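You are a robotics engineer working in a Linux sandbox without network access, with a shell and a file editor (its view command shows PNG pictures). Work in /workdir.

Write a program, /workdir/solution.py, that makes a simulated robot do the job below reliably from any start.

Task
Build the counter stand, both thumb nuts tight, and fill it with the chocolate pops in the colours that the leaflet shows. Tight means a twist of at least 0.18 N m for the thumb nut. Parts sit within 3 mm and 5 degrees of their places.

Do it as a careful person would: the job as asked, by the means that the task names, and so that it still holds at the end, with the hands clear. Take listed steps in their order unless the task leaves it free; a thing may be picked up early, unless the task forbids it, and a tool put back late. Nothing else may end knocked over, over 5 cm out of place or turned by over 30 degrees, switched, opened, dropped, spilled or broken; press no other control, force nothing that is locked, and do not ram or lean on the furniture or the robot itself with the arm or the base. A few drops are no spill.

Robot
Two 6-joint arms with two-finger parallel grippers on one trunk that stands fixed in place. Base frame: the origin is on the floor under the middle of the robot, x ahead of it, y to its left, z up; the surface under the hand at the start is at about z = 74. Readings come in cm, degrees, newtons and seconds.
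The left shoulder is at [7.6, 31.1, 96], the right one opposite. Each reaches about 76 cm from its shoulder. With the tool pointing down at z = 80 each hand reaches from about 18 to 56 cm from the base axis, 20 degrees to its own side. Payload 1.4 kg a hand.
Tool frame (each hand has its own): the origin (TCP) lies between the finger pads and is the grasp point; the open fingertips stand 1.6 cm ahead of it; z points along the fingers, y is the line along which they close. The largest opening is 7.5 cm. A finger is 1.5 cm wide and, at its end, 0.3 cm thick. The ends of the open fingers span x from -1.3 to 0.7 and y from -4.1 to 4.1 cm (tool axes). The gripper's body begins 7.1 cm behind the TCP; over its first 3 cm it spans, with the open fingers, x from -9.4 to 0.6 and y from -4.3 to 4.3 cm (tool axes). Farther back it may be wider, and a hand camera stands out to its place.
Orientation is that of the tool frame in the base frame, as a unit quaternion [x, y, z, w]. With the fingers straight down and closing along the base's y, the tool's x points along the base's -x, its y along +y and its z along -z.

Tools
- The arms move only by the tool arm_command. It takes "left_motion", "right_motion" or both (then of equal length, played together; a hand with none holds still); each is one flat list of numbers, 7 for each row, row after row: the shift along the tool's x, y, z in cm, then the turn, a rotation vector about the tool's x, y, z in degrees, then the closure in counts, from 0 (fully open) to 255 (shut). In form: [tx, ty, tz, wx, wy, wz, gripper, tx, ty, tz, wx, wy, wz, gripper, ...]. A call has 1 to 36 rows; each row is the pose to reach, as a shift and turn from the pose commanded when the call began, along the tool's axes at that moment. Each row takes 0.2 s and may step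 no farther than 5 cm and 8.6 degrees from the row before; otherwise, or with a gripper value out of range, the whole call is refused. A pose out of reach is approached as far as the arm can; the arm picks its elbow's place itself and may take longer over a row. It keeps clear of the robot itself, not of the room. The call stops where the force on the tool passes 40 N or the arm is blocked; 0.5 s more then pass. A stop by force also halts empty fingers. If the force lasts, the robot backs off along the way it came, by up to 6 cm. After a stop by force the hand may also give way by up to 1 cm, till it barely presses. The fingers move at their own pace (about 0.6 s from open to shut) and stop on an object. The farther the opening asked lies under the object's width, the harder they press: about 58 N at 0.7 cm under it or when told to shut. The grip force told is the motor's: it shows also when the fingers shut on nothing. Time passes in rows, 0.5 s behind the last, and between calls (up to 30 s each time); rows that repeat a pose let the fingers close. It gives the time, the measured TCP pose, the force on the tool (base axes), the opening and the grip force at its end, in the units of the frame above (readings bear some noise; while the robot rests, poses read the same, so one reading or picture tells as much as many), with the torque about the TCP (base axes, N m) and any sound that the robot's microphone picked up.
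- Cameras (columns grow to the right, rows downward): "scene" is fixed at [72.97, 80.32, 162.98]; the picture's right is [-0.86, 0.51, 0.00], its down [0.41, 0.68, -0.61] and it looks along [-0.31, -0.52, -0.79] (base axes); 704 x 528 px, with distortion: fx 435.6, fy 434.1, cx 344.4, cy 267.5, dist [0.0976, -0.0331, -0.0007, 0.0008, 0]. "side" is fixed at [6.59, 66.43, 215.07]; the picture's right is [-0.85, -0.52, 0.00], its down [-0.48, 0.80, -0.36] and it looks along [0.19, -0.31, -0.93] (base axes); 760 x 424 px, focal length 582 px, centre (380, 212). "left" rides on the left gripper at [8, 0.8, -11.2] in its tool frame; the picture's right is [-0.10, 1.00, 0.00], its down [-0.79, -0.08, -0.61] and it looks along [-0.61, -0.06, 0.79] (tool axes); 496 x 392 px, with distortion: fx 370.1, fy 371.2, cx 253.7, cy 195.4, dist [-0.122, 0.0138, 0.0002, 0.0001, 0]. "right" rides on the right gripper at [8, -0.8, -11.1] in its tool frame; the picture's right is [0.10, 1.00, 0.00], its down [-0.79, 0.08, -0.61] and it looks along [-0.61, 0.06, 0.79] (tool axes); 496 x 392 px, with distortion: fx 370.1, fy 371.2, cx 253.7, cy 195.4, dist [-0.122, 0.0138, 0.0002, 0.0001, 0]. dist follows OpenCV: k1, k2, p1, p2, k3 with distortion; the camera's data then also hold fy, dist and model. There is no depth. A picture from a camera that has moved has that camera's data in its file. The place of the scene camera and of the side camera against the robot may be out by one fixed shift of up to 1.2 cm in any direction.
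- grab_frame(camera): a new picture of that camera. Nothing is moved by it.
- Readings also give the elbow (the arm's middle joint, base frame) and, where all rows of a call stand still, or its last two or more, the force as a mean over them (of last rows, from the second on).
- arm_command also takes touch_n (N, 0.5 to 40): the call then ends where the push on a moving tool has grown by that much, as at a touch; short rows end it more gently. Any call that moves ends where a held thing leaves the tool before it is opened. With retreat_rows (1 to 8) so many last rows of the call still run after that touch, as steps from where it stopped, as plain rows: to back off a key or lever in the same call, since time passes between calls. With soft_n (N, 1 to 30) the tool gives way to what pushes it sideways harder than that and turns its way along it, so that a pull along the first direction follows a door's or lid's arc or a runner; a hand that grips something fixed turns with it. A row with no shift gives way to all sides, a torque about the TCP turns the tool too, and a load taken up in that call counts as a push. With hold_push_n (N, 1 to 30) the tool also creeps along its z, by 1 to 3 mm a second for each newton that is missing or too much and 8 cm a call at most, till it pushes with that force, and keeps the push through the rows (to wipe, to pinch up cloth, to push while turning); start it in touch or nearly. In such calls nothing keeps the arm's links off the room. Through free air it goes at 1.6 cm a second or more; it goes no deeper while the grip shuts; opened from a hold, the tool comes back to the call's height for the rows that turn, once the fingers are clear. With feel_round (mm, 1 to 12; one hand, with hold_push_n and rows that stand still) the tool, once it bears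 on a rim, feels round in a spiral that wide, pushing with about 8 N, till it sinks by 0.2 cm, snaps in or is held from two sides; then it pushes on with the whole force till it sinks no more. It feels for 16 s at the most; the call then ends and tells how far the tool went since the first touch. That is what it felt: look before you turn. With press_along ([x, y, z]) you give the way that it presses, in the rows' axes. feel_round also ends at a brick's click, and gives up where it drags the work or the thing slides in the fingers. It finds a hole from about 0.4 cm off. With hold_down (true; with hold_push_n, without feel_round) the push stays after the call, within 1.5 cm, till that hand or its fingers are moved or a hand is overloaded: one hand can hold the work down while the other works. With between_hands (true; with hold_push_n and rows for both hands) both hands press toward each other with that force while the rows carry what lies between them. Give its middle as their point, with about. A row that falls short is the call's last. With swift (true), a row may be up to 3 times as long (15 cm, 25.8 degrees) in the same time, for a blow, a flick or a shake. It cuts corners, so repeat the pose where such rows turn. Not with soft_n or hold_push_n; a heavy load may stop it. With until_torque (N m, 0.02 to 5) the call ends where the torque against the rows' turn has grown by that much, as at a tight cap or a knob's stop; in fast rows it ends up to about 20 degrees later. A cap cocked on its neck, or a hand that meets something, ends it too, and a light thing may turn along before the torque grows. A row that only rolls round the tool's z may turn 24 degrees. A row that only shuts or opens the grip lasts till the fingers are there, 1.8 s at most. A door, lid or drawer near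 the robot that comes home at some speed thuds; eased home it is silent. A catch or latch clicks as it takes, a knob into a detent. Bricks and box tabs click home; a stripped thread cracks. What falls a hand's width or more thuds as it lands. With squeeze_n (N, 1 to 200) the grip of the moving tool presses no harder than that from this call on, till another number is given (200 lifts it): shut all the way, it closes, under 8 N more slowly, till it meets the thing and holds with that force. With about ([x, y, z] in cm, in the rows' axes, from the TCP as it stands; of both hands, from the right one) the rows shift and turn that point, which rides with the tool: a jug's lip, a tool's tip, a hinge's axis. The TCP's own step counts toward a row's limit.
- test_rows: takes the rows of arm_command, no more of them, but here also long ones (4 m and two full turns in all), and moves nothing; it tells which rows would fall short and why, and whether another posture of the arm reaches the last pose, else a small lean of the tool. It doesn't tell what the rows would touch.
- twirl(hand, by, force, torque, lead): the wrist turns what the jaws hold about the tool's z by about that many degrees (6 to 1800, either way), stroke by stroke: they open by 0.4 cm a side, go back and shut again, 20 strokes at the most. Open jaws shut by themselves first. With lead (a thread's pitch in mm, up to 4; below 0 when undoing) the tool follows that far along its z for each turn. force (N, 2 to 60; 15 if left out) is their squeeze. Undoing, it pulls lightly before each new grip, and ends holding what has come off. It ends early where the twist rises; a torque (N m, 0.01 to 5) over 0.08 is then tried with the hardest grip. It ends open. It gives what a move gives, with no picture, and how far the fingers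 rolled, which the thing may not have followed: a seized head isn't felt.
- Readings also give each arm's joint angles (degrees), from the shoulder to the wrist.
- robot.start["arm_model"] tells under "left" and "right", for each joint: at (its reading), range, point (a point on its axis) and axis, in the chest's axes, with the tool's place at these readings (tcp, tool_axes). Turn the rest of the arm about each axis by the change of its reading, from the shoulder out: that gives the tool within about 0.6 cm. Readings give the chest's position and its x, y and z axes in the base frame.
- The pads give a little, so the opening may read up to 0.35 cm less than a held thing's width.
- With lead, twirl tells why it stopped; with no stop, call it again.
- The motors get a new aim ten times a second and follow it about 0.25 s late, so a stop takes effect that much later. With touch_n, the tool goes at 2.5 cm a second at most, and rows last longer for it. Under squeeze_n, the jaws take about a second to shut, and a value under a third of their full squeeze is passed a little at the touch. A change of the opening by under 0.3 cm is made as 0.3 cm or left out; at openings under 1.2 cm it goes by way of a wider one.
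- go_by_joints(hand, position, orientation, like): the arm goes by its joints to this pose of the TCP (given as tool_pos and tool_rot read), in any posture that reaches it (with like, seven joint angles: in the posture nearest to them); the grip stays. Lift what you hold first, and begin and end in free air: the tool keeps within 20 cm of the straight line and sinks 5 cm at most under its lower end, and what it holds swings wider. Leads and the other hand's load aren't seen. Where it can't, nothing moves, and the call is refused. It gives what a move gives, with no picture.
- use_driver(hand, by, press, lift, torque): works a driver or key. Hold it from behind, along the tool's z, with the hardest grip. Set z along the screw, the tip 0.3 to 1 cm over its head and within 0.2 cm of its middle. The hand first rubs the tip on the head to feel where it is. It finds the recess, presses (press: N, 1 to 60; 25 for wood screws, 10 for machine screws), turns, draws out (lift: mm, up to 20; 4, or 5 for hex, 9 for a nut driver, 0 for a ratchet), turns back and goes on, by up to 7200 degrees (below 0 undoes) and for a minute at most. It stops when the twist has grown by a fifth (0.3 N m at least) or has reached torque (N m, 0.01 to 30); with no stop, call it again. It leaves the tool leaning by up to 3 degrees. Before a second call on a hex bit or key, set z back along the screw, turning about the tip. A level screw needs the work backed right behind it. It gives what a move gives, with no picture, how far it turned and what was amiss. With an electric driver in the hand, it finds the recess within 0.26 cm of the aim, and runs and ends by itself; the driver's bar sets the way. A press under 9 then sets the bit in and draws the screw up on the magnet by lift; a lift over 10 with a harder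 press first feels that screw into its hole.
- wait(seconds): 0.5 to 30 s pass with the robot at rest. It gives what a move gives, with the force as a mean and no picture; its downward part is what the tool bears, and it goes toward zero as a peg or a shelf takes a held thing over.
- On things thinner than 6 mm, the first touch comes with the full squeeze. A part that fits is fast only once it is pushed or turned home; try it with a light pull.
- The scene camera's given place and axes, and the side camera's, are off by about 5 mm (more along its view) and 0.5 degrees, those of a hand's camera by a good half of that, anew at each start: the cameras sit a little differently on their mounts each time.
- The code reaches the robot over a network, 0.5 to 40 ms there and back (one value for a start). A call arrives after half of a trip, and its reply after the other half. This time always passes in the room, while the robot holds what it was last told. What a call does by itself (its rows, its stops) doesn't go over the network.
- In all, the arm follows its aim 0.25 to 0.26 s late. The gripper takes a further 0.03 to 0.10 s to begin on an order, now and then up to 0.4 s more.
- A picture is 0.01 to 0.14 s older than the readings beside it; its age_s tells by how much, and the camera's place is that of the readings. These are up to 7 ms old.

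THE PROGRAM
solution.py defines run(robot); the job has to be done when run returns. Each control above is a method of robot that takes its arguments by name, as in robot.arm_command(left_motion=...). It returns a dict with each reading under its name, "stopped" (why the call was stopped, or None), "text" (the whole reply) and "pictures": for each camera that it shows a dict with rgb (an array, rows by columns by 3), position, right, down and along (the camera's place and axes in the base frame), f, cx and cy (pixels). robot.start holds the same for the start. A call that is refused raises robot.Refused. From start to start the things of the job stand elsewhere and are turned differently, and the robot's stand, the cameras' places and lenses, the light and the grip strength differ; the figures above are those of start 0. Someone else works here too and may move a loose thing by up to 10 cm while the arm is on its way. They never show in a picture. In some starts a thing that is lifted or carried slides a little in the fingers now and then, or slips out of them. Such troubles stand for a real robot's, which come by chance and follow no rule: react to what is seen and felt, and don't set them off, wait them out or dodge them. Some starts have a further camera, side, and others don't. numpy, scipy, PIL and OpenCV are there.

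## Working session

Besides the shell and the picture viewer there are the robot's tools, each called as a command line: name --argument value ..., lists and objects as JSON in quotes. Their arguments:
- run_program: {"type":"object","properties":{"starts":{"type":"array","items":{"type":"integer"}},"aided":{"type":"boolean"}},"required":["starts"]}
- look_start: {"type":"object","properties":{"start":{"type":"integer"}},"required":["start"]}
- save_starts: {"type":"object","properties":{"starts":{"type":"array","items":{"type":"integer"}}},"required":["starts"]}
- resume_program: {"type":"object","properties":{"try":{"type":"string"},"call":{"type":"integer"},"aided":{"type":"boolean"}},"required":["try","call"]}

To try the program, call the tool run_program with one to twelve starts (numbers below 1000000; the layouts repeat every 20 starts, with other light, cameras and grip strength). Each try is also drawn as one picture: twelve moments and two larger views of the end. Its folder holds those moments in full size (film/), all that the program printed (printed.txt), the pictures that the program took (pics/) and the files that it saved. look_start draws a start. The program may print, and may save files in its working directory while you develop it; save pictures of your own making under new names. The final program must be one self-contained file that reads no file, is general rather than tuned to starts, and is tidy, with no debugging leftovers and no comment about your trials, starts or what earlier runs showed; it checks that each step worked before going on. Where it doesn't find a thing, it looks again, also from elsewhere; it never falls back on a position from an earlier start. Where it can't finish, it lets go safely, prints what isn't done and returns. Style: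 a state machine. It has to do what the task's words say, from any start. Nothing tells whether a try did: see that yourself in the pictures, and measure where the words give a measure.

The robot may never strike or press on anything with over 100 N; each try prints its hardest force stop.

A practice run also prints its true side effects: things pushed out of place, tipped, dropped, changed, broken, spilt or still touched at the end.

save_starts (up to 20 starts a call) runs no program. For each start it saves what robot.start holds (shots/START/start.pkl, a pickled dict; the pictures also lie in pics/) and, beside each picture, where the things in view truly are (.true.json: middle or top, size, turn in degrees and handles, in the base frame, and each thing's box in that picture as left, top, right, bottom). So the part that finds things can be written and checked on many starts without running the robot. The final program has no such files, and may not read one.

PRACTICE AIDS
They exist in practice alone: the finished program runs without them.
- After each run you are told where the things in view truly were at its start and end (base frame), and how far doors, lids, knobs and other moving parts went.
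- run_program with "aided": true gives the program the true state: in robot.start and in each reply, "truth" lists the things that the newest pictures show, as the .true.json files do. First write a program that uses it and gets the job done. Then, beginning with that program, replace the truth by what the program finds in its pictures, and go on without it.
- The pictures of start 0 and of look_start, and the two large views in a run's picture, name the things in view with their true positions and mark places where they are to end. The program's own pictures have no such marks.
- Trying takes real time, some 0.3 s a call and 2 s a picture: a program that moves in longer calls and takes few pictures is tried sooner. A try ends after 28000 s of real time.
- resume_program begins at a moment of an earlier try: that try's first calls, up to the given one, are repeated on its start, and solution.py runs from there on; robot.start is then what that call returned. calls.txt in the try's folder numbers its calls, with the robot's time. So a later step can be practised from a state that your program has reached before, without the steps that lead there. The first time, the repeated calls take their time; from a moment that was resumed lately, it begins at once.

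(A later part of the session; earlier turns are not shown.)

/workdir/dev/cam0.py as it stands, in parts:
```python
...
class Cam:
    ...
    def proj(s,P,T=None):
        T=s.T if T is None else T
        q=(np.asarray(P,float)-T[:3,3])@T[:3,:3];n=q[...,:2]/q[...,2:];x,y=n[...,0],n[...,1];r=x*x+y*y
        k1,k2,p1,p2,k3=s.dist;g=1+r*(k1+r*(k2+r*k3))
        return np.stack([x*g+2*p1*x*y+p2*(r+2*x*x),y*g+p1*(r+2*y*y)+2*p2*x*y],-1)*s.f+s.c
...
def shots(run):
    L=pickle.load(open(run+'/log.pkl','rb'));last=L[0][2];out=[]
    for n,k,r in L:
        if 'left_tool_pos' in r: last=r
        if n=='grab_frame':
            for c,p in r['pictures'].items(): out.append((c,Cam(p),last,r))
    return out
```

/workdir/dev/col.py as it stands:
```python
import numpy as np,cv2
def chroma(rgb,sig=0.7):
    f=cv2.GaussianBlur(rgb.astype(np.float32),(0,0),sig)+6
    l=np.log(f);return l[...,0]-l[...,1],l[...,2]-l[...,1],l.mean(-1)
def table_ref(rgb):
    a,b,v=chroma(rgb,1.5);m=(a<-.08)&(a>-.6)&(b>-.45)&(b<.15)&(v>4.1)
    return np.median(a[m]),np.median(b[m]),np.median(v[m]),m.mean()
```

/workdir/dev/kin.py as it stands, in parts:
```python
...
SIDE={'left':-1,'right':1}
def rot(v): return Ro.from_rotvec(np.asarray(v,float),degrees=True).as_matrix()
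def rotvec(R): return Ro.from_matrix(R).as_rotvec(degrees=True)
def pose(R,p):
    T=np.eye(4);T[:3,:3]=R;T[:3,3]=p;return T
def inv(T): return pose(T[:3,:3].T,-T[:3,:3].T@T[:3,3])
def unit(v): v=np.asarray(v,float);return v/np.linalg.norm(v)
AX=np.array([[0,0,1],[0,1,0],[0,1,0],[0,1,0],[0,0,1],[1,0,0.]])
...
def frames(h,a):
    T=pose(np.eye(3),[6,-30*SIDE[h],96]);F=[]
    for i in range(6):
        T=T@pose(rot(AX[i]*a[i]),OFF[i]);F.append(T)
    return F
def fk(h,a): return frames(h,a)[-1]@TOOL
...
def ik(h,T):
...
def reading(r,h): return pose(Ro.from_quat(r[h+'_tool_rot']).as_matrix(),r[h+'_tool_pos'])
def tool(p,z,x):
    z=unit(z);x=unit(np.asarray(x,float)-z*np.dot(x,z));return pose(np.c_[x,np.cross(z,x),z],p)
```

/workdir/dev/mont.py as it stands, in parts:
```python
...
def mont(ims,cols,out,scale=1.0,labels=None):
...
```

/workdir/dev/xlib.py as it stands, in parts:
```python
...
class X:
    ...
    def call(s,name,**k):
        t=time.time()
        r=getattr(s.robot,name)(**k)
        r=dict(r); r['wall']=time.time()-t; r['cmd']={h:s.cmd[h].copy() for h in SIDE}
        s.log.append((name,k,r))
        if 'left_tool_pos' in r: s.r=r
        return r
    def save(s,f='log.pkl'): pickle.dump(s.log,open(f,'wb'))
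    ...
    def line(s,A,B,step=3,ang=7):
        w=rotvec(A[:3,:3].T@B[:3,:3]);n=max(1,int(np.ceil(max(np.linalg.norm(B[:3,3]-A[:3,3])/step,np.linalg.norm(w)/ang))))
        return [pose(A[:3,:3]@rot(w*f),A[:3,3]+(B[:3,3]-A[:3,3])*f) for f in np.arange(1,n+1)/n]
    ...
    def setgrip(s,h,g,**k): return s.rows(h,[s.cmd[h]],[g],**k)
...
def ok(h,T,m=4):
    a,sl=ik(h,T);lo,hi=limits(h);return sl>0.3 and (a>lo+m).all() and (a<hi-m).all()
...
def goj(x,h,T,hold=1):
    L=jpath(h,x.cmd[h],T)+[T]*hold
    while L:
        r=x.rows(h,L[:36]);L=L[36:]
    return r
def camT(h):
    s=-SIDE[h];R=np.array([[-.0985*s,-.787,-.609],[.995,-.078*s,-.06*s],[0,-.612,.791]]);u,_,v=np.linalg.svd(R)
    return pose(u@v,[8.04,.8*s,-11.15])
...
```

View /workdir/v/a.png

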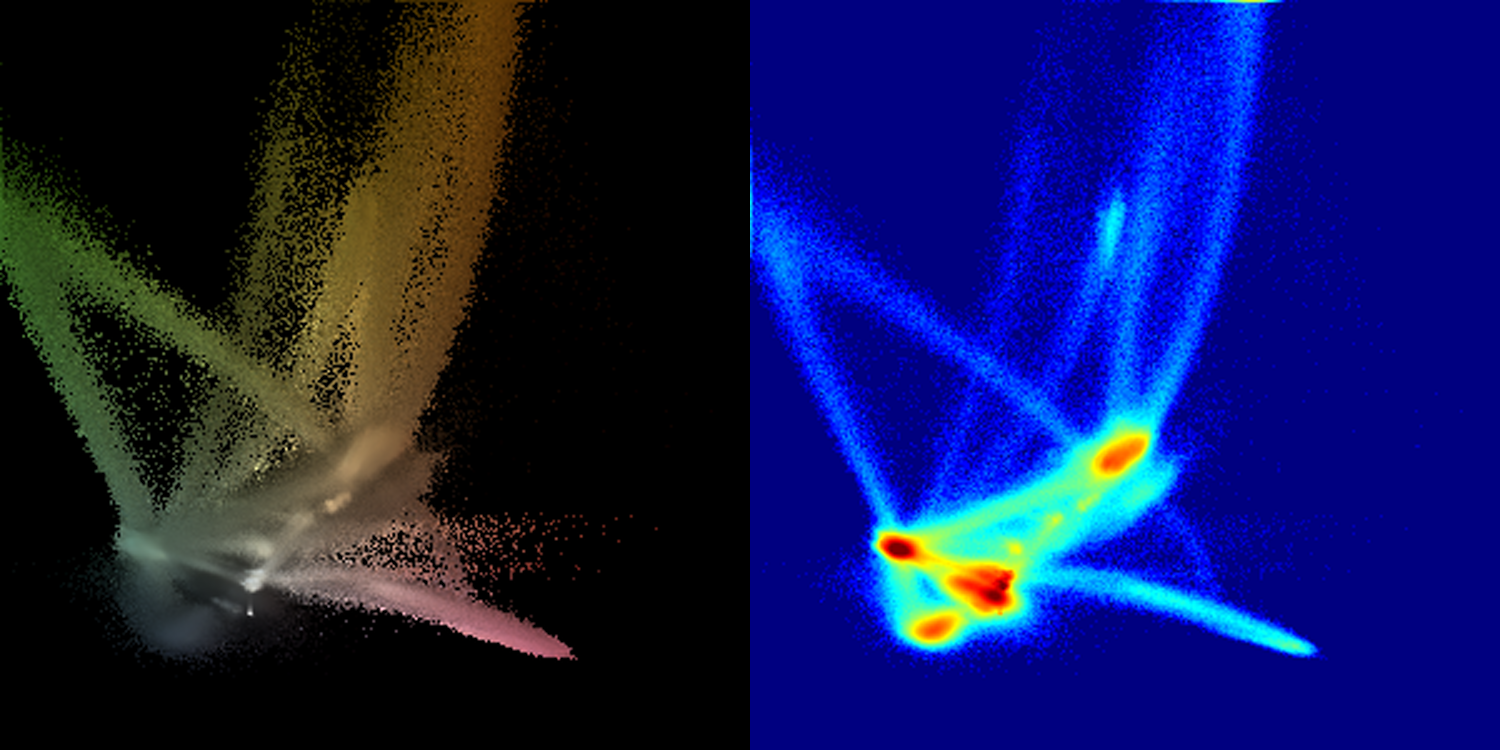

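```bash
cd /workdir; cat > dev/fit0.py <<'E'
import numpy as np,cv2
from cam0 import *
from col import *
def sig(x): return 1/(1+np.exp(-np.clip(x,-30,30)))
def maps(c):
    a,b,v=chroma(c.rgb);t=table_ref(c.rgb);a=a-t[0];b=b-t[1];v=v-t[2]
    c.table=sig((.12-a)/.02)*sig((b+.2)/.04)*sig((.12-b)/.03)*sig((v+.85)/.08)
    c.brass=sig((-.55-b)/.06)*sig((a-.1)/.04)
    c.wood=sig((a-.27)/.03)*sig((-.08-b)/.03)*sig((b+.55)/.06)*sig((v+.9)/.1)
    c.f32=c.rgb.astype(np.float32)
def box(h,z0,z1,r=0): return np.array([[x*(h[0]-r),y*(h[1]-r),z] for x in(-1,1) for y in(-1,1) for z in(z0+r,z1-r)])
def cyl(x,y,r,z0,z1,n=20):
    t=np.arange(n)*2*np.pi/n;r=r*(1+.5*(1/np.cos(np.pi/n)-1)*1.3)
    return np.array([[x+r*np.cos(a),y+r*np.sin(a),z] for z in(z0,z1) for a in t])
def outline(V,T,spacing):
    q=(V-T[:3,3])@T[:3,:3];q[:,2]=np.maximum(q[:,2],1);H=cv2.convexHull((q[:,:2]/q[:,2:]).astype(np.float32)*100,returnPoints=False)[:,0]
    W=[];N=[];mid=V.mean(0)
    for i,j in zip(H,np.roll(H,-1)):
        n=np.cross(V[i]-T[:3,3],V[j]-T[:3,3]);n/=np.linalg.norm(n)+1e-12
        if n@(mid-V[i])>0:n=-n
        k=max(1,int(np.linalg.norm(V[i]-V[j])/spacing))
        for f in (np.arange(k)+.5)/k: W.append((i,j,f));N.append(n)
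    W=np.array(W);return (W[:,0].astype(int),W[:,1].astype(int),W[:,2:]),np.array(N)
def pts(V,W,N,r): return V[W[0]]*(1-W[2])+V[W[1]]*W[2]+N*r
def samp(im,uv): return cv2.remap(im,uv[...,0].astype(np.float32),uv[...,1].astype(np.float32),cv2.INTER_LINEAR,borderValue=0)
def find(c,T,P,N,ins,out,reach):
    uv=c.proj(P,T);n=c.proj(P+.05*N,T)-uv;n/=np.linalg.norm(n,axis=1)[:,None]
    t=np.arange(-reach-4,reach+4.01,.5);G=uv[:,None]+n[:,None]*t[:,None]
    I,O,C=samp(ins,G),samp(out,G),samp(c.f32,G)
    k=np.arange(8,len(t)-8)
    s=(I[:,k-3]+I[:,k-5])*(O[:,k+3]+O[:,k+5])/4
    g=np.linalg.norm(C[:,k+2]-C[:,k-2],axis=-1)
    b=np.argmax(s*(g+5)*(1-.3*(t[k]/reach)**2),1);r=np.arange(len(P));kk=k[b]
    ci=(C[r,kk-4]+C[r,kk-5])/2;co=(C[r,kk+4]+C[r,kk+5])/2;d=ci-co
    w=np.stack([((C[r,kk+j]-co)*d).sum(1)/((d*d).sum(1)+1e-6) for j in range(-3,4)],1)
    off=t[kk]+.5*(np.clip(w,-.2,1.2).sum(1)-3.5)
    z=((P-T[:3,3])@T[:3,:3]);good=(s[r,b]>.4)&(z[:,2]>3)&(np.abs(z[:,:2]/z[:,2:]).max(1)<.9)
    return uv+n*off[:,None],n,good
def twist(d): return pose(rot(d[:3]),d[3:])
def base_model(g):
    M=[(box([g['w'],g['l']],0,g['t'],g['r']),g['r'],'wood','table',.5)]
    for k in range(-2,3): M.append((cyl(g['sx'],k*g['sp'],g['sr'],g['t'],g['sh']),0,'brass','nb',.3))
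    return M
G0=dict(w=7,l=15,t=2,r=.15,sx=-4,sp=5.4,sr=.7,sh=3.6)
def gather(c,T,M,reach):
    c.nb=c.wood+c.table;O=[]
    for V,r,i,o,sp in M:
        W,N=outline(V,T,sp);P=pts(V,W,N,r);uv,n,good=find(c,T,P,N,getattr(c,i),getattr(c,o),reach)
        O.append(((W[0][good],W[1][good],W[2][good]),N[good],uv[good],n[good]))
    return O
def resid(c,T,M,O): return np.concatenate([((c.proj(pts(V,W,N,r),T)-uv)*n).sum(1) for (V,r,*_),(W,N,uv,n) in zip(M,O)])
def coarse(c,T,M):
    im=np.zeros(c.rgb.shape[:2],np.float32);pad=50;big=cv2.copyMakeBorder(im,pad,pad,pad,pad,0)
    V,r,*_=M[0];W,N=outline(V,T,.5);uv=c.proj(pts(V,W,N,r),T)
    cv2.fillPoly(big,[(uv+pad).astype(np.int32)],1)
    R=cv2.matchTemplate(big,(c.wood+c.brass-c.table).astype(np.float32),cv2.TM_CCORR);_,_,_,l=cv2.minMaxLoc(R)
    d=pad-np.array(l);return T@twist([np.degrees(d[1]/370),-np.degrees(d[0]/370),0,0,0,0])
def solve(c,T0,M,T=None):
    T=coarse(c,T0,M) if T is None else T
    for reach in (14,8,4,3,2):
        O=gather(c,T,M,reach)
        for it in range(3):
            r=resid(c,T,M,O);J=np.stack([(resid(c,T@twist(e*.01),M,O)-r)/.01 for e in np.eye(6)],1)
            w=1/(1+(r/(reach*.25))**2);D=inv(T0)@T;p=np.r_[rotvec(D[:3,:3]),D[:3,3]];Pi=np.diag([1/3**2]*3+[1/1.5**2]*3)
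            H=J.T@(J*w[:,None])+Pi;T=T@twist(-np.linalg.solve(H,J.T@(w*r)+Pi@p))
    return T,O,r,H
E
cat > dev/geo1.py <<'E'
import sys,glob;sys.path.insert(0,'dev')
from fit0 import *;from mont import *
np.set_printoptions(precision=3,suppress=True,linewidth=150)
B=pose(np.eye(3),[44,10,74]);S=[]
for run in ('runs/004_start4','runs/004_start15','runs/004_start19','runs/004_start24'):
    for h,c,r,_ in shots(run): maps(c);c.run=run;c.h=h;c.r=r;c.T0=inv(B)@c.T;c.X=None;S.append(c)
g=dict(G0);keys=list(g)
for it in range(5):
    A=np.eye(len(keys))*1;b=np.zeros(len(keys));M=base_model(g);rr=[]
    for c in S:
        c.X,O,r,H=solve(c,c.T0,M,c.X if it>1 else None);r=resid(c,c.X,M,O);c.O=O;c.H=H;c.rms=np.median(abs(r))
        J=np.stack([(resid(c,c.X@twist(e*.01),M,O)-r)/.01 for e in np.eye(6)],1)
        K=np.stack([(resid(c,c.X,base_model({**g,k:g[k]+.01}),O)-r)/.01 for k in keys],1)
        w=1/(1+(r/.6)**2);K=K-J@np.linalg.solve(H,J.T@(K*w[:,None]));A+=K.T@(K*w[:,None]);b+=K.T@(w*r);rr.append(c.rms)
    A[1,1]+=1e9;d=-np.linalg.solve(A,b)
    for k,v in zip(keys,d): g[k]+=v
    print({k:round(float(v),3) for k,v in g.items()},np.median(rr),np.max(rr))
pickle.dump([(c.run,c.h,c.r,c.T,B@c.X,c.H,c.rms) for c in S],open('dev/cal.pkl','wb'))
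ims=[]
for c in S[::16]:
    im=c.rgb[...,::-1].copy()
    for W,N,uv,n in c.O:
        for u in uv: cv2.circle(im,(int(u[0]*16),int(u[1]*16)),10,(255,0,255),-1,cv2.LINE_AA,4)
    for y in (-12.5,12.5): cv2.polylines(im,[(c.proj([[5,y,2],[5,y,9.4]],c.X)*16).astype(np.int32)],False,(0,0,255),1,cv2.LINE_AA,4)
    ims.append(im)
mont(ims,4,'v/a.png')
E
time python3 dev/geo1.py
```

```text
{'w': 6.975, 'l': 15.0, 't': 2.018, 'r': 0.14, 'sx': -4.118, 'sp': 5.409, 'sr': 0.685, 'sh': 3.721} 0.33332571136257055 0.6812791465445733
{'w': 6.969, 'l': 15.0, 't': 2.054, 'r': 0.123, 'sx': -4.169, 'sp': 5.414, 'sr': 0.68, 'sh': 3.809} 0.23567915486107155 0.4275074371827169
{'w': 6.967, 'l': 15.0, 't': 2.073, 'r': 0.12, 'sx': -4.186, 'sp': 5.417, 'sr': 0.678, 'sh': 3.856} 0.16736475897803768 0.3504235929549508
{'w': 6.966, 'l': 15.0, 't': 2.081, 'r': 0.119, 'sx': -4.191, 'sp': 5.418, 'sr': 0.677, 'sh': 3.878} 0.15899742723789334 0.35814624670949347
{'w': 6.965, 'l': 15.0, 't': 2.084, 'r': 0.119, 'sx': -4.192, 'sp': 5.419, 'sr': 0.677, 'sh': 3.889} 0.15607670962656525 0.33526960293662805
real	0m43.580s
user	0m42.203s
sys	0m1.464s
```

View /workdir/v/a.png

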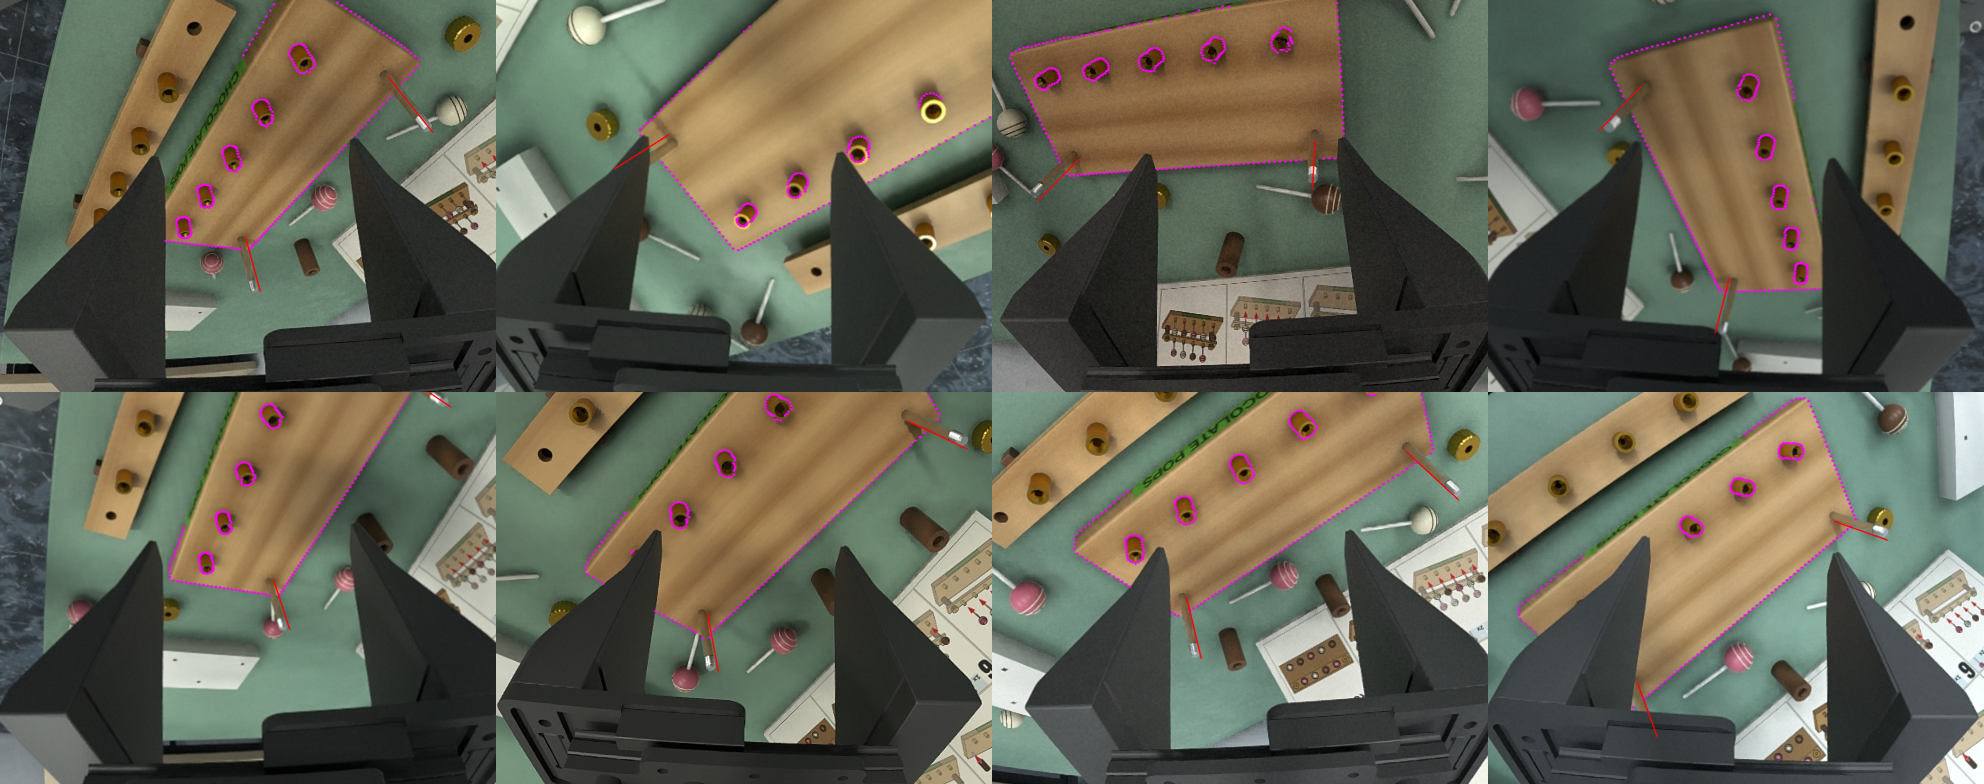

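```bash
cd /workdir; cat > dev/geo2.py <<'E'
import sys,glob;sys.path.insert(0,'dev')
from fit0 import *;from mont import *;from zoom import *
from scipy.optimize import least_squares
np.set_printoptions(precision=3,suppress=True,linewidth=150)
B=pose(np.eye(3),[44,10,74]);S=[];cal=pickle.load(open('dev/cal.pkl','rb'))
for run in ('runs/004_start4','runs/004_start15','runs/004_start19','runs/004_start24'):
    for h,c,r,_ in shots(run): maps(c);c.run=run;c.h=h;c.r=r;c.T0=inv(B)@c.T;c.X=inv(B)@cal[len(S)][4];S.append(c)
g={'w': 6.965, 'l': 15.0, 't': 2.084, 'r': 0.119, 'sx': -4.192, 'sp': 5.419, 'sr': 0.677, 'sh': 3.889};keys=list(g)
for it in range(5):
    A=np.eye(len(keys))*1;b=np.zeros(len(keys));g['sp']=5.4;M=base_model(g);rr=[]
    for c in S:
        c.X,O,r,H=solve(c,c.T0,M,c.X);r=resid(c,c.X,M,O);c.O=O;c.H=H;c.rms=np.median(abs(r))
        J=np.stack([(resid(c,c.X@twist(e*.01),M,O)-r)/.01 for e in np.eye(6)],1)
        K=np.stack([(resid(c,c.X,base_model({**g,k:g[k]+.01}),O)-r)/.01 for k in keys],1)
        w=1/(1+(r/.6)**2);K=K-J@np.linalg.solve(H,J.T@(K*w[:,None]));A+=K.T@(K*w[:,None]);b+=K.T@(w*r);rr.append(c.rms)
    A[5,5]+=1e9;d=-np.linalg.solve(A,b)
    for k,v in zip(keys,d): g[k]+=v*1.5
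    print({k:round(float(v),3) for k,v in g.items()},np.median(rr),np.max(rr))
pickle.dump([(c.run,c.h,c.r,c.T,B@c.X,c.H,c.rms) for c in S],open('dev/cal.pkl','wb'))
# rod tips: rectified average on the plane z=9.4 ; shelf plane
ims=[]
for z,cx,cy in ((9.4,4.8,12.5),(9.4,4.8,-12.5),(2.1,4.8,12.5),(3.9,-4.2,0),(3.8,-4.2,0),(4.0,-4.2,0)):
    u=np.linspace(-1.5,1.5,301);P=np.stack(np.broadcast_arrays(cx+u[None,:],cy+u[:,None],z),-1);acc=[]
    for c in S:
        uv=c.proj(P,c.X);m=uv[150,150]
        if 10<m[0]<486 and 10<m[1]<300:
            p=samp(c.f32,uv)
            if p.mean()>70: acc.append(p)
    im=np.median(acc,0);im=np.clip((im-im.mean())*3+128,0,255).astype(np.uint8)[...,::-1].copy()
    for k in range(0,301,50): cv2.line(im,(k,0),(k,300),(0,255,255) if k==150 else (90,90,90),1);cv2.line(im,(0,k),(300,k),(0,255,255) if k==150 else (90,90,90),1)
    ims.append(im)
mont(ims,6,'v/a.png')
u,v=np.meshgrid(np.arange(-10,23,.02),np.arange(0,8,.02));ims=[]
for z in (2.2,4.0):
  acc=[]
  for c in S[:32]:
    Bs=inv(B)@pose(rot([0,0,-2]),[31.5,6.8,74]);P=np.stack([v-4,u-6.5,0*u+z],-1)@Bs[:3,:3].T+Bs[:3,3];uv=c.proj(P,c.X);p=samp(c.f32,uv);p[p.mean(-1)<5]=np.nan;acc.append(p)
  im=np.nan_to_num(np.nanmedian(acc,0)*1.4).clip(0,255).astype(np.uint8)[...,::-1].copy()
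  for k in range(25,1650,50): cv2.line(im,(k,0),(k,30),(0,255,255),1);cv2.putText(im,str((k-825)//50),(k,45),0,.4,(0,255,255))
  ims.append(im)
mont(ims,1,'v/b.png')
mont([cv2.imread('v/a.png'),cv2.imread('v/b.png')[:400],cv2.imread('v/b.png')[400:]],1,'v/a.png')
E
time python3 dev/geo2.py 2>&1 | grep -v Warn
```

```text
{'w': 6.944, 'l': 14.951, 't': 2.087, 'r': 0.13, 'sx': -4.18, 'sp': 5.4, 'sr': 0.674, 'sh': 3.886} 0.17131210592515983 0.35072803563617316
{'w': 6.941, 'l': 14.948, 't': 2.078, 'r': 0.119, 'sx': -4.178, 'sp': 5.4, 'sr': 0.674, 'sh': 3.883} 0.15604463193668483 0.3559224975623496
{'w': 6.94, 'l': 14.947, 't': 2.076, 'r': 0.118, 'sx': -4.178, 'sp': 5.4, 'sr': 0.673, 'sh': 3.885} 0.1618669046406836 0.3404838887411874
{'w': 6.94, 'l': 14.947, 't': 2.076, 'r': 0.117, 'sx': -4.178, 'sp': 5.4, 'sr': 0.673, 'sh': 3.885} 0.1614848335779479 0.347991674729215
{'w': 6.94, 'l': 14.947, 't': 2.076, 'r': 0.117, 'sx': -4.178, 'sp': 5.4, 'sr': 0.673, 'sh': 3.885} 0.1633244536117072 0.35393481792430337
real	0m48.462s
user	0m46.279s
sys	0m2.519s
```

View /workdir/v/a.png

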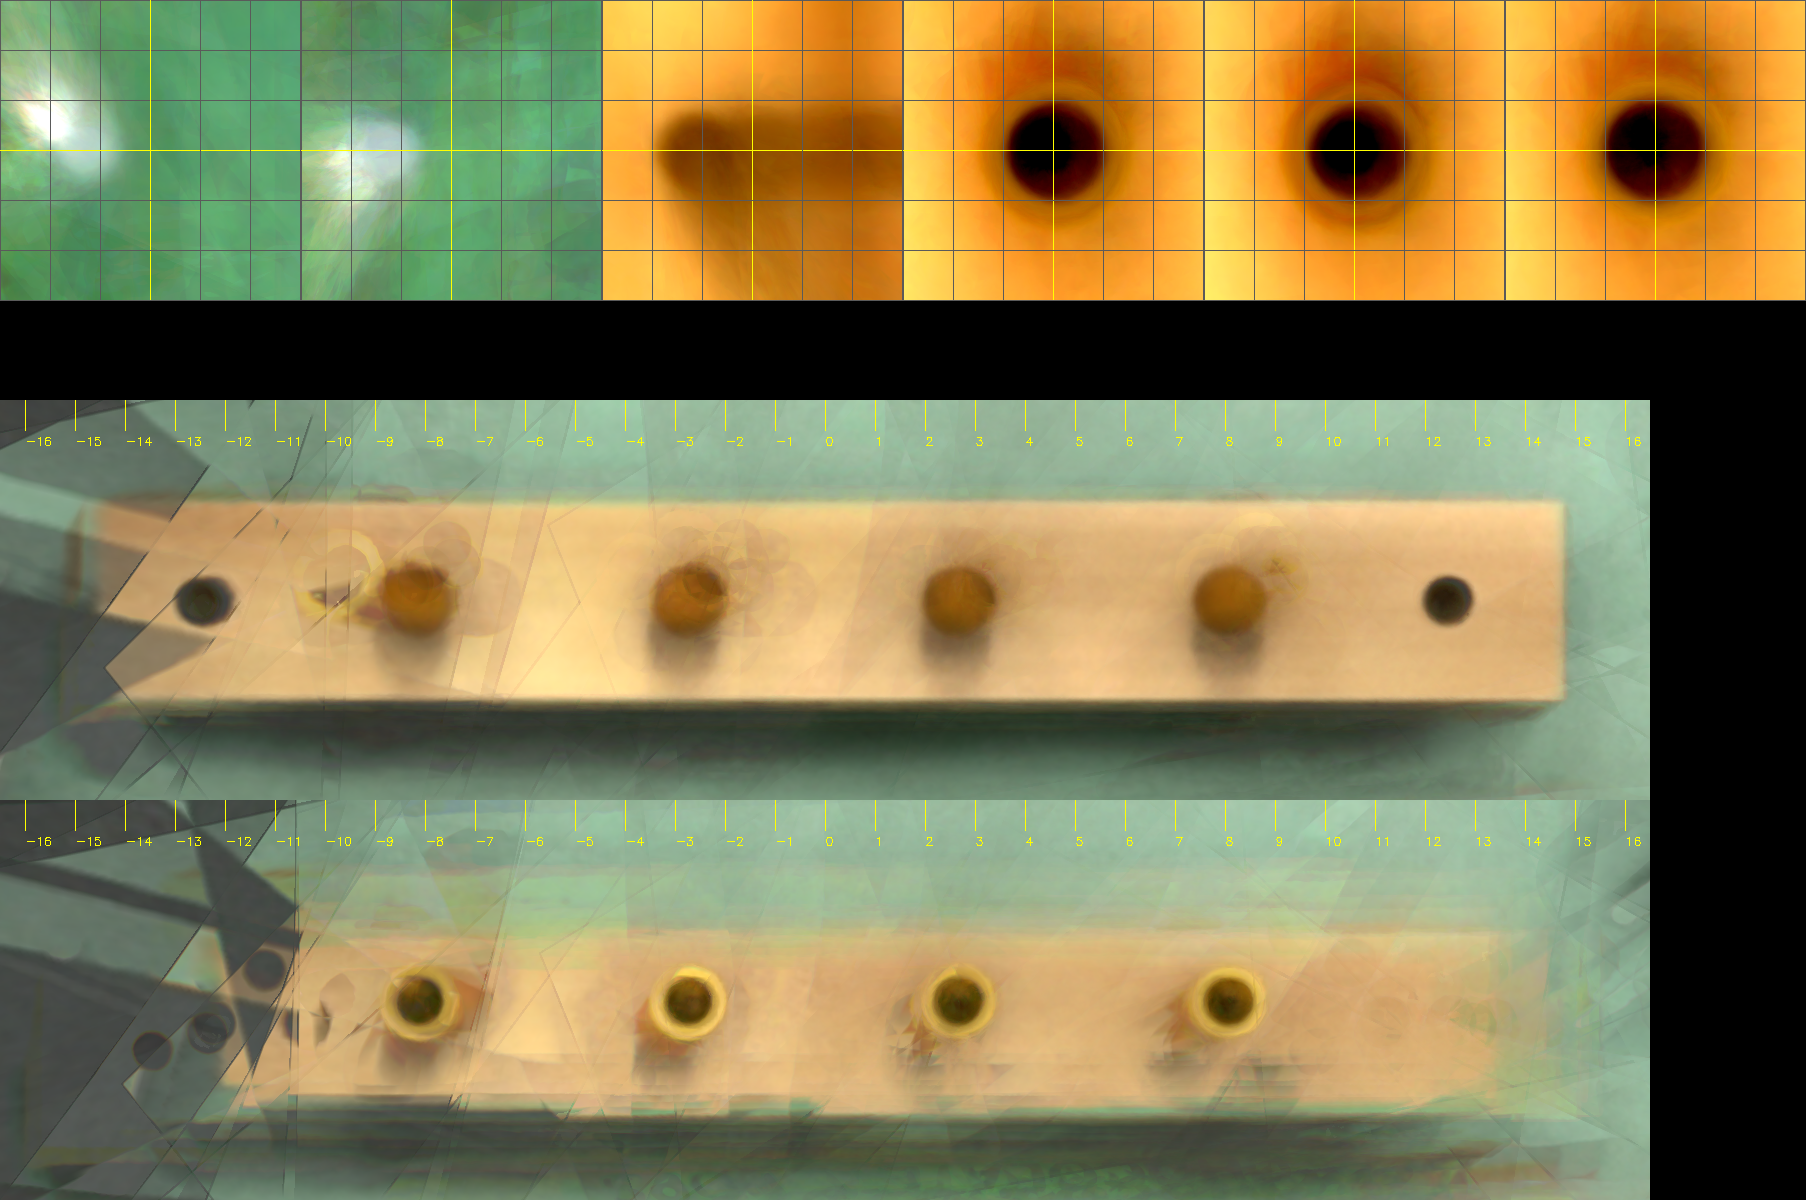

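```bash
cd /workdir; cat > dev/err1.py <<'E'
import sys,glob;sys.path.insert(0,'dev')
from fit0 import *
exec(open('dev/xlib.py').read())
from scipy.optimize import least_squares
np.set_printoptions(precision=2,suppress=True,linewidth=170)
cal=pickle.load(open('dev/cal.pkl','rb'))
def tau(h,a):
    F=frames(h,a);m=[0,1.5,1.0,.45,.4,.7];c=[[0,0,0],[0,0,13],[12,0,5],[6,0,2],[3,0,0],[8,0,0]]
    C=[(F[i]@[*c[i],1])[:3] for i in range(6)]
    return np.array([sum(np.cross(C[k]-F[j][:3,3],[0,0,-9.81*m[k]])@(F[j][:3,:3]@AX[j]) for k in range(j,6))/100 for j in range(6)])
for k in range(0,128,16):
    D=cal[k:k+16];h=D[0][1]
    Q=[ik(h,reading(d[2],h))[0] for d in D]
    E=np.array([np.r_[rotvec(d[4][:3,:3]@d[3][:3,:3].T),(d[4]@inv(d[3])@reading(d[2],h))[:3,3]-reading(d[2],h)[:3,3]] for d in D])
    dq=np.array([ik(h,d[4]@inv(d[3])@reading(d[2],h))[0]-q for d,q in zip(D,Q)])
    print(D[0][0],h,'err mean',E.mean(0),'sd',E.std(0),'dq',dq.mean(0),dq.std(0))
    if k in(0,16):
        for q,d,x in zip(Q,dq,D): print('   ',q.round(0),tau(h,q),d,np.sqrt(np.diag(np.linalg.inv(x[5]))).max().round(2))
E
python3 dev/err1.py
```

```text
runs/004_start4 left err mean [ 1.59  2.36  0.78  0.33  0.39 -0.67] sd [0.59 0.55 0.35 0.22 0.36 0.2 ] dq [ 0.44  3.05 -2.84  2.51  0.72 -0.34] [0.66 0.7  1.69 1.46 0.32 0.54]
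    [-27. -10.  39.  40.   3.  29.] [ 0.    4.18  5.7   0.72 -0.03 -0.  ] [ 0.44  2.93 -1.27  0.79  0.85 -0.58] 0.12
    [-21. -19.  48.  33.  -5. -93.] [0.   3.09 5.85 0.89 0.05 0.  ] [ 1.44  3.58 -1.31  0.8  -0.03  0.56] 0.27
    [-28. -20.  53.  21.  11. 104.] [ 0.    3.08  5.96  1.08 -0.11  0.  ] [ 0.78  3.31 -0.91  0.18  0.2  -0.24] 0.21
    [-14.  17.   1.  64.  -6.  61.] [ 0.    7.93  5.44  0.34  0.07 -0.  ] [-0.38  2.02 -1.59  1.84  0.87 -1.13] 0.16
    [-31.  26.  -9.  68.  -6. -82.] [0.   9.04 5.36 0.26 0.07 0.  ] [ 1.08  2.9  -3.27  3.48  0.96  0.19] 0.18
    [-27.  12.   8.  57.  -1.  65.] [ 0.    7.28  5.56  0.47  0.01 -0.  ] [-0.06  1.84 -1.04  1.46  0.83 -0.79] 0.22
    [-29.  34. -18.  71.  -8. -93.] [ 0.   10.07  5.27  0.17  0.1  -0.  ] [ 0.92  3.31 -4.23  4.09  1.05 -0.01] 0.18
    [ 11.  37.  -3.  65. -39. -47.] [ 0.    9.79  4.67 -0.17  0.42 -0.  ] [-0.68  3.64 -4.43  3.49  0.52 -1.09] 0.29
    [-31. -10.  41.  33.   4. -74.] [ 0.    4.28  5.76  0.83 -0.05 -0.  ] [ 1.67  3.09 -1.6   1.29  0.17  0.66] 0.14
    [ -18.   30.   -4.   64.  -13. -113.] [0.   9.4  5.14 0.11 0.15 0.  ] [ 0.59  2.9  -3.31  3.5   0.72 -0.06] 0.32
    [ -5.   8.  32.  36. -35. -56.] [0.   6.34 5.12 0.47 0.37 0.  ] [-0.27  3.42 -2.66  2.14  0.89 -0.84] 0.15
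    [-26.  15.  15.  49.  -2.  23.] [0.   7.53 5.36 0.42 0.02 0.  ] [ 0.4   2.43 -1.71  1.53  0.95 -0.48] 0.13
    [-14.  50. -31.  76. -24. -72.] [ 0.   11.57  5.01 -0.08  0.27  0.  ] [ 0.11  4.95 -7.63  5.87  0.92 -0.36] 0.32
    [ -2.  40. -15.  80. -32. -36.] [ 0.   10.23  4.7  -0.33  0.35 -0.  ] [-0.44  3.01 -3.85  2.98  0.94 -1.03] 0.18
    [-35.  34. -12.  64.   4.  44.] [ 0.   10.04  5.29  0.22 -0.05 -0.  ] [ 0.69  2.57 -2.84  2.79  0.69 -0.35] 0.19
    [ -33.   40.  -32.   82.   -4. -112.] [ 0.   10.6   5.15  0.1   0.05 -0.  ] [ 0.75  2.85 -3.76  3.85  1.05  0.14] 0.21
runs/004_start4 right err mean [ 1.44  2.26 -1.24 -0.38 -0.31 -0.48] sd [0.32 0.3  0.42 0.33 0.26 0.47] dq [-0.71 -0.64  1.69 -0.51  2.45  1.3 ] [0.21 0.7  1.58 0.83 0.21 0.28]
    [ 55.  57. -49.  63. -13. -82.] [ 0.   12.84  5.7   0.64  0.14 -0.  ] [-0.54 -2.43  5.83 -2.86  2.23  1.46] 0.32
    [ 58.  44. -38.  72. -20. -60.] [ 0.   11.35  5.45  0.43  0.23 -0.  ] [-0.46 -0.75  2.51 -0.8   2.42  1.71] 0.27
    [ 57.  28. -10.  52.  -7. 105.] [ 0.    9.77  5.75  0.66  0.07 -0.  ] [-1.19 -0.25  0.78 -0.36  2.67  0.58] 0.14
    [ 58.  30.  -6.  52. -18.  12.] [0.   9.77 5.54 0.49 0.2  0.  ] [-0.86  0.02  0.59 -0.23  2.89  1.21] 0.12
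    [ 66.  35.  -2.  36. -40. -90.] [ 0.   10.41  5.5   0.64  0.4  -0.  ] [-0.85 -0.66  2.21 -0.68  2.7   1.43] 0.19
    [ 52.  38. -22.  52.  -2. -91.] [ 0.   11.06  5.83  0.73  0.03 -0.  ] [-0.6  -0.7   1.73 -0.15  2.22  1.16] 0.3
    [ 42.  14.  18.  31.   0. -30.] [ 0.    7.77  5.77  0.87 -0.    0.  ] [-0.44 -0.63  0.78  0.28  2.43  1.2 ] 0.14
    [ 41.  35. -16.  58.   3. -23.] [ 0.   10.43  5.58  0.49 -0.04 -0.  ] [-0.57 -0.46  0.93 -0.08  2.55  1.25] 0.12
    [ 56.  51. -44.  68. -12. -44.] [ 0.   12.16  5.56  0.53  0.13 -0.  ] [-0.6  -1.16  3.08 -1.26  2.66  1.5 ] 0.19
    [ 41.  50. -40.  75.   2. -39.] [ 0.   11.82  5.32  0.25 -0.03  0.  ] [-0.68 -0.83  2.01 -0.81  2.42  1.44] 0.16
    [ 27.  53. -42.  76.  29.  21.] [ 0.   12.05  5.26  0.18 -0.32  0.  ] [-0.95  0.03  0.04 -0.09  2.59  1.  ] 0.13
    [ 63.  44. -22.  58. -27. -69.] [ 0.   11.34  5.46  0.38  0.3   0.  ] [-0.62 -0.78  2.76 -1.16  2.48  1.62] 0.17
    [ 32.   9.  21.  29.   5. -96.] [ 0.    7.28  5.9   0.96 -0.05  0.  ] [-0.79 -1.03  1.45 -0.02  2.26  1.07] 0.19
    [ 43.  32. -10.  49.   6. -79.] [ 0.   10.22  5.73  0.65 -0.07 -0.  ] [-0.66 -1.06  2.15 -0.66  2.19  1.26] 0.2
    [ 43.  54. -53.  76.  18.  85.] [ 0.   12.27  5.39  0.46 -0.2  -0.  ] [-1.01  1.07 -1.79  1.17  2.19  1.22] 0.29
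    [ 54.  39. -24.  63. -20. -73.] [ 0.   10.9   5.55  0.45  0.22 -0.  ] [-0.52 -0.61  2.01 -0.49  2.33  1.71] 0.28
runs/004_start15 left err mean [-0.91 -0.65  5.32 -0.22  0.25  0.17] sd [1.16 1.29 0.45 0.32 0.25 0.14] dq [ 0.27 -2.05  2.43 -1.95  0.42 -5.47] [0.67 0.68 1.23 1.29 0.41 0.74]
runs/004_start15 right err mean [-1.88  0.43 -0.95 -0.07 -0.56 -0.34] sd [0.26 0.51 0.13 0.2  0.25 0.13] dq [-0.03  0.61 -0.45  1.42 -1.29  0.64] [0.23 0.73 1.64 0.94 0.27 0.27]
runs/004_start19 left err mean [ 0.54 -3.39 -1.17  0.06 -0.66 -0.08] sd [0.89 0.35 0.2  0.37 0.55 0.31] dq [-1.52 -1.5   2.36 -3.71  1.79 -0.08] [0.77 0.95 1.41 1.   0.32 0.84]
runs/004_start19 right err mean [ 1.47 -3.45 -1.21 -0.67  0.84  0.91] sd [0.76 0.53 0.27 0.29 0.37 0.41] dq [ 2.11 -2.88  3.22 -3.55 -2.67  2.71] [0.54 1.48 2.82 2.18 0.5  0.54]
runs/004_start24 left err mean [ 1.79  2.07  0.68 -0.03  0.67  0.1 ] sd [0.62 0.43 0.24 0.34 0.38 0.26] dq [ 0.55  1.51 -2.52  3.65  0.73 -0.06] [0.44 0.65 1.37 0.67 0.2  0.38]
runs/004_start24 right err mean [ 1.85  2.05 -1.27 -0.23 -0.4  -0.02] sd [0.37 0.51 0.41 0.25 0.19 0.46] dq [-1.06 -1.19  2.08 -0.8   2.72  0.84] [0.23 0.87 1.75 1.17 0.27 0.28]
```

```bash
cd /workdir; cat > dev/err2.py <<'E'
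import sys,glob;sys.path.insert(0,'dev')
src=open('dev/err1.py').read();exec(src[:src.index('for k in range(0,128')])
from scipy.optimize import minimize
def tw(F,C):
    # effect of a twist (deg,cm) in frame F on a twist in frame C
    D=inv(C)@F;R,p=D[:3,:3],D[:3,3];A=np.zeros((6,6));A[:3,:3]=R;A[3:,3:]=R
    A[3:,:3]=np.cross(p,R.T).T*np.pi/180;return A
sets=[]
for k in range(0,128,16):
    D=cal[k:k+16];h=D[0][1];rows=[];prev=np.array([-20*SIDE[h],-5,5,80,0,0])
    for d in D:
        T=reading(d[2],h);a=ik(h,T)[0];F=frames(h,a);C=T@camT(h);E=inv(C)@d[4];y=np.r_[rotvec(E[:3,:3]),E[:3,3]]
        A=[tw(f,C) for f in F];J=np.stack([A[j][:,:3]@AX[j] for j in range(6)],1);t=tau(h,a);sg=np.clip((a-prev)/1.0,-1,1);prev=a
        W=tw(T,C);B0=tw(pose(np.eye(3),F[0][:3,3]),C)
        f={'off123':J[:,:3],'off456':J[:,3:],'flex23':(J*t)[:,1:3],'flex45':(J*t)[:,3:5],'gain':J*a/57,'sin':np.c_[J*np.sin(np.radians(a)),J*np.cos(np.radians(a))],
           'back123':(J*sg)[:,:3],'back456':(J*sg)[:,3:],'gsign':(J*np.sign(t))[:,3:5],'camr':np.eye(6)[:,:3],'camt':np.eye(6)[:,3:],'toolr':W[:,:3],'toolt':W[:,3:],
           'linkr':np.hstack([x[:,:3] for x in A]),'linkt':np.hstack([x[:,3:] for x in A]),'baser':B0[:,:3],'baset':B0[:,3:]}
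        rows.append((y,f,np.linalg.inv(d[5]),J,np.linalg.inv(W)))
    sets.append(rows)
names=list(sets[0][0][1])
pre=[]
from scipy.linalg import block_diag
for rows in sets:
    y=np.concatenate([r[0] for r in rows]);K=[]
    for n in names: X_=np.vstack([r[1][n] for r in rows]);K.append(X_@X_.T)
    K.append(block_diag(*[r[2] for r in rows]));K.append(block_diag(*[r[3][:,:3]@r[3][:,:3].T for r in rows]));K.append(block_diag(*[r[3][:,3:]@r[3][:,3:].T for r in rows]))
    pre.append((y,np.array(K)))
allN=names+['vision','n123','n456']
def nll(p):
    s=np.exp(2*p);v=0;g=np.zeros(len(p))
    for y,K in pre:
        S=np.tensordot(s,K,1);Si=np.linalg.inv(S);al=Si@y;v+=.5*y@al+.5*np.linalg.slogdet(S)[1]
        g+=s*np.einsum('ij,kij->k',Si-np.outer(al,al),K)
    return v,g
r=minimize(nll,np.log(np.full(len(allN),.3)),jac=True,method='L-BFGS-B',bounds=[(-6,3)]*len(allN))
print(r.fun,{n:round(float(np.exp(v)),3) for n,v in zip(allN,r.x)})
s=np.exp(2*r.x)
for (y,K),rows in zip(pre,sets):
    S=np.tensordot(s,K,1);Si=np.linalg.inv(S);al=Si@y;E=[]
    for i in range(16):
        q=slice(6*i,6*i+6);E.append(rows[i][4]@np.linalg.solve(Si[q,q],al[q]))
    print('loo',np.std(E,0),{n:(s[j]*np.vstack([r_[1][n] for r_ in rows]).T@al).round(2).tolist() for j,n in enumerate(names) if n in('off123','off456','flex23','flex45','camt','back456','back123')})
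E
python3 dev/err2.py
```

```text
-1160.1878256569669 {'off123': 0.183, 'off456': 2.16, 'flex23': 0.038, 'flex45': 0.311, 'gain': 0.034, 'sin': 0.021, 'back123': 0.05, 'back456': 0.016, 'gsign': 0.083, 'camr': 0.204, 'camt': 0.185, 'toolr': 0.002, 'toolt': 0.185, 'linkr': 0.009, 'linkt': 0.002, 'baser': 0.473, 'baset': 0.629, 'vision': 0.997, 'n123': 0.044, 'n456': 0.036}
loo [0.18 0.18 0.12 0.06 0.07 0.07] {'off123': [-0.01, -0.02, -0.07], 'off456': [3.04, 0.95, -1.0], 'flex23': [0.03, -0.02], 'flex45': [0.31, -0.02], 'back123': [-0.13, -0.02, -0.01], 'back456': [-0.01, -0.01, 0.0], 'camt': [-0.04, 0.03, 0.2]}
loo [0.16 0.13 0.13 0.05 0.07 0.03] {'off123': [-0.11, 0.01, 0.1], 'off456': [-0.46, 3.11, 1.27], 'flex23': [0.03, 0.02], 'flex45': [0.2, 0.22], 'back123': [-0.04, -0.03, -0.02], 'back456': [-0.0, -0.01, -0.01], 'camt': [0.11, 0.13, 0.07]}
loo [0.29 0.23 0.16 0.09 0.1  0.06] {'off123': [0.01, 0.06, 0.1], 'off456': [-1.69, 0.39, -5.71], 'flex23': [0.05, 0.02], 'flex45': [0.35, 0.15], 'back123': [-0.08, -0.03, -0.02], 'back456': [-0.01, -0.01, -0.01], 'camt': [0.07, 0.1, -0.05]}
loo [0.13 0.2  0.13 0.08 0.08 0.09] {'off123': [0.04, 0.01, 0.22], 'off456': [1.16, -0.93, 1.11], 'flex23': [0.04, 0.05], 'flex45': [0.3, 0.03], 'back123': [-0.03, -0.03, 0.0], 'back456': [-0.0, 0.01, -0.01], 'camt': [0.14, -0.02, 0.03]}
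loo [0.18 0.21 0.16 0.07 0.07 0.08] {'off123': [-0.04, 0.05, -0.12], 'off456': [-2.85, 1.29, 0.99], 'flex23': [0.03, -0.02], 'flex45': [0.31, 0.29], 'back123': [-0.05, 0.01, -0.0], 'back456': [0.0, 0.0, -0.02], 'camt': [0.01, 0.15, 0.31]}
loo [0.28 0.19 0.17 0.11 0.11 0.16] {'off123': [-0.0, -0.12, -0.04], 'off456': [-3.72, -1.7, 0.75], 'flex23': [0.03, -0.01], 'flex45': [0.41, 0.25], 'back123': [-0.03, 0.01, -0.0], 'back456': [-0.0, 0.0, -0.0], 'camt': [-0.03, 0.04, -0.23]}
loo [0.17 0.13 0.12 0.06 0.05 0.04] {'off123': [-0.02, 0.01, -0.09], 'off456': [2.91, 0.98, -0.86], 'flex23': [0.03, -0.02], 'flex45': [0.39, 0.16], 'back123': [-0.07, -0.02, 0.03], 'back456': [-0.01, 0.01, -0.02], 'camt': [-0.18, 0.06, -0.18]}
loo [0.18 0.16 0.14 0.07 0.09 0.04] {'off123': [-0.12, 0.02, 0.05], 'off456': [-0.39, 3.14, 1.11], 'flex23': [0.02, 0.02], 'flex45': [0.08, 0.15], 'back123': [-0.1, -0.01, -0.0], 'back456': [0.0, -0.01, -0.01], 'camt': [-0.01, -0.0, -0.2]}
```

```bash
cd /workdir; cat > dev/x3.py <<'E'
def run(robot):
    x=X(robot);rng=np.random.default_rng(1)
    goj(x,'left',tool([36,25,90],[.3,0,-1],[-1,0,0]))
    h='left';a0=ik(h,x.cmd[h])[0];a=a0.copy();D=[]
    for k in range(70):
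        a=a+rng.normal(0,[.25,.6,1.5][k%3],6)-.1*(a-a0)
        n=[1,1,3,6][k%4];A=ik(h,x.cmd[h])[0]
        x.rows(h,[fk(h,A+(a-A)*f) for f in np.arange(1,n+1)/n])
        D.append((a.copy(),ik(h,reading(x.r,h))[0],n))
        if k%10==9:
            x.call('wait',seconds=1.0);D.append((a.copy(),ik(h,reading(x.r,h))[0],0))
    pickle.dump(D,open('fric.pkl','wb'))
    def look(eye,at):
        best=None
        for az in range(0,360,10):
            z=unit(np.array(at)-eye);u=unit(np.cross(z,[np.cos(np.radians(az)),np.sin(np.radians(az)),.01]))
            T=pose(np.c_[u,np.cross(z,u),z],eye)@inv(camT('right'))@pose(np.eye(3),[0,0,0])
            if ok('right',T):
                c=abs(ik('right',T)[0][3:]).max()
                if best is None or c<best[0]: best=(c,T)
        return best[1]
    goj(x,'right',look(np.array([28,-8,100.]),[40,26,86]))
    for g,(z,xx) in [(0,([0,0,-1],[-1,0,0])),(0,([0,0,-1],[-1,-1,0])),(0,([0,0,-1],[0,-1,0])),(155,([0,0,-1],[-1,0,0])),(155,([0,0,-1],[0,-1,0])),(155,([0,0,-1],[0,1,0])),(155,([0,-1,-.2],[0,0,-1])),(155,([0,-1,-.2],[-1,0,0])),(155,([.3,-.7,-.7],[-1,0,0])),(155,([1,-.3,-.3],[0,0,-1]))]:
        T=tool([42 if z[0]==1 else 36,20,88 if z[2]<-.5 else 95],z,xx)
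        if not ok(h,T): print('no',z,xx);continue
        x.setgrip(h,g);goj(x,h,T);x.call('grab_frame',camera='right');x.call('grab_frame',camera='scene')
    x.save()
E
cat dev/kin.py dev/xlib.py dev/x3.py > solution.py
```

```text
(no output)
```

run_program --starts '[4]'

```text
start 4: the program ran to its end; ended at 120 s after 111 calls; force stops 0; side effects: none; picture: runs/005_start4/film.png
truly, at the start (base frame, cm): stand base middle [44.0, 10.0, 78.7], turned -90.0 degrees; stand shelf middle [31.5, 6.8, 76.6], turned -92.0 degrees; wooden pillar middle [62.1, 9.4, 76.5], turned 128.0 degrees; wooden pillar middle [60.8, -4.7, 76.5], turned 40.0 degrees; milk chocolate pop middle [41.5, 32.7, 74.9], turned 114.0 degrees; white chocolate pop middle [52.1, -32.4, 74.9], turned -60.0 degrees; ruby chocolate pop middle [55.4, 3.5, 74.9], turned -177.0 degrees; milk chocolate pop middle [42.5, 41.4, 76.5], turned 177.0 degrees; white chocolate pop middle [28.8, 35.5, 74.9], turned 99.0 degrees; ruby chocolate pop middle [49.5, -12.2, 74.9], turned -149.0 degrees; milk chocolate pop middle [29.2, 28.5, 74.9], turned -142.0 degrees; white chocolate pop middle [59.2, 20.0, 74.9], turned 155.0 degrees; ruby chocolate pop middle [35.0, -12.1, 74.9], turned 83.0 degrees; thumb nut middle [53.9, 28.8, 74.8], turned -28.0 degrees; thumb nut middle [39.2, -38.1, 74.8], turned -151.0 degrees; shelf rest middle [31.5, 6.8, 74.6], turned -92.0 degrees
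truly, at the end (base frame, cm): stand base middle [44.0, 10.0, 78.7], turned -90.0 degrees; stand shelf middle [31.5, 6.8, 76.6], turned -92.0 degrees; wooden pillar middle [62.1, 9.4, 76.5], turned 128.0 degrees; wooden pillar middle [60.8, -4.7, 76.5], turned 40.0 degrees; milk chocolate pop middle [41.5, 32.7, 74.9], turned 114.0 degrees; white chocolate pop middle [52.1, -32.4, 74.9], turned -60.0 degrees; ruby chocolate pop middle [55.4, 3.5, 74.9], turned -177.0 degrees; milk chocolate pop middle [42.5, 41.4, 76.5], turned 177.0 degrees; white chocolate pop middle [28.8, 35.5, 74.9], turned 99.0 degrees; ruby chocolate pop middle [49.5, -12.2, 74.9], turned -149.0 degrees; milk chocolate pop middle [29.2, 28.5, 74.9], turned -142.0 degrees; white chocolate pop middle [59.2, 20.0, 74.9], turned 155.0 degrees; ruby chocolate pop middle [35.0, -12.1, 74.9], turned 83.0 degrees; thumb nut middle [53.9, 28.8, 74.8], turned -28.0 degrees; thumb nut middle [39.2, -38.1, 74.8], turned -151.0 degrees; shelf rest middle [31.5, 6.8, 74.6], turned -92.0 degrees
no [0, -1, -0.2] [0, 0, -1]
no [0, -1, -0.2] [-1, 0, 0]
```

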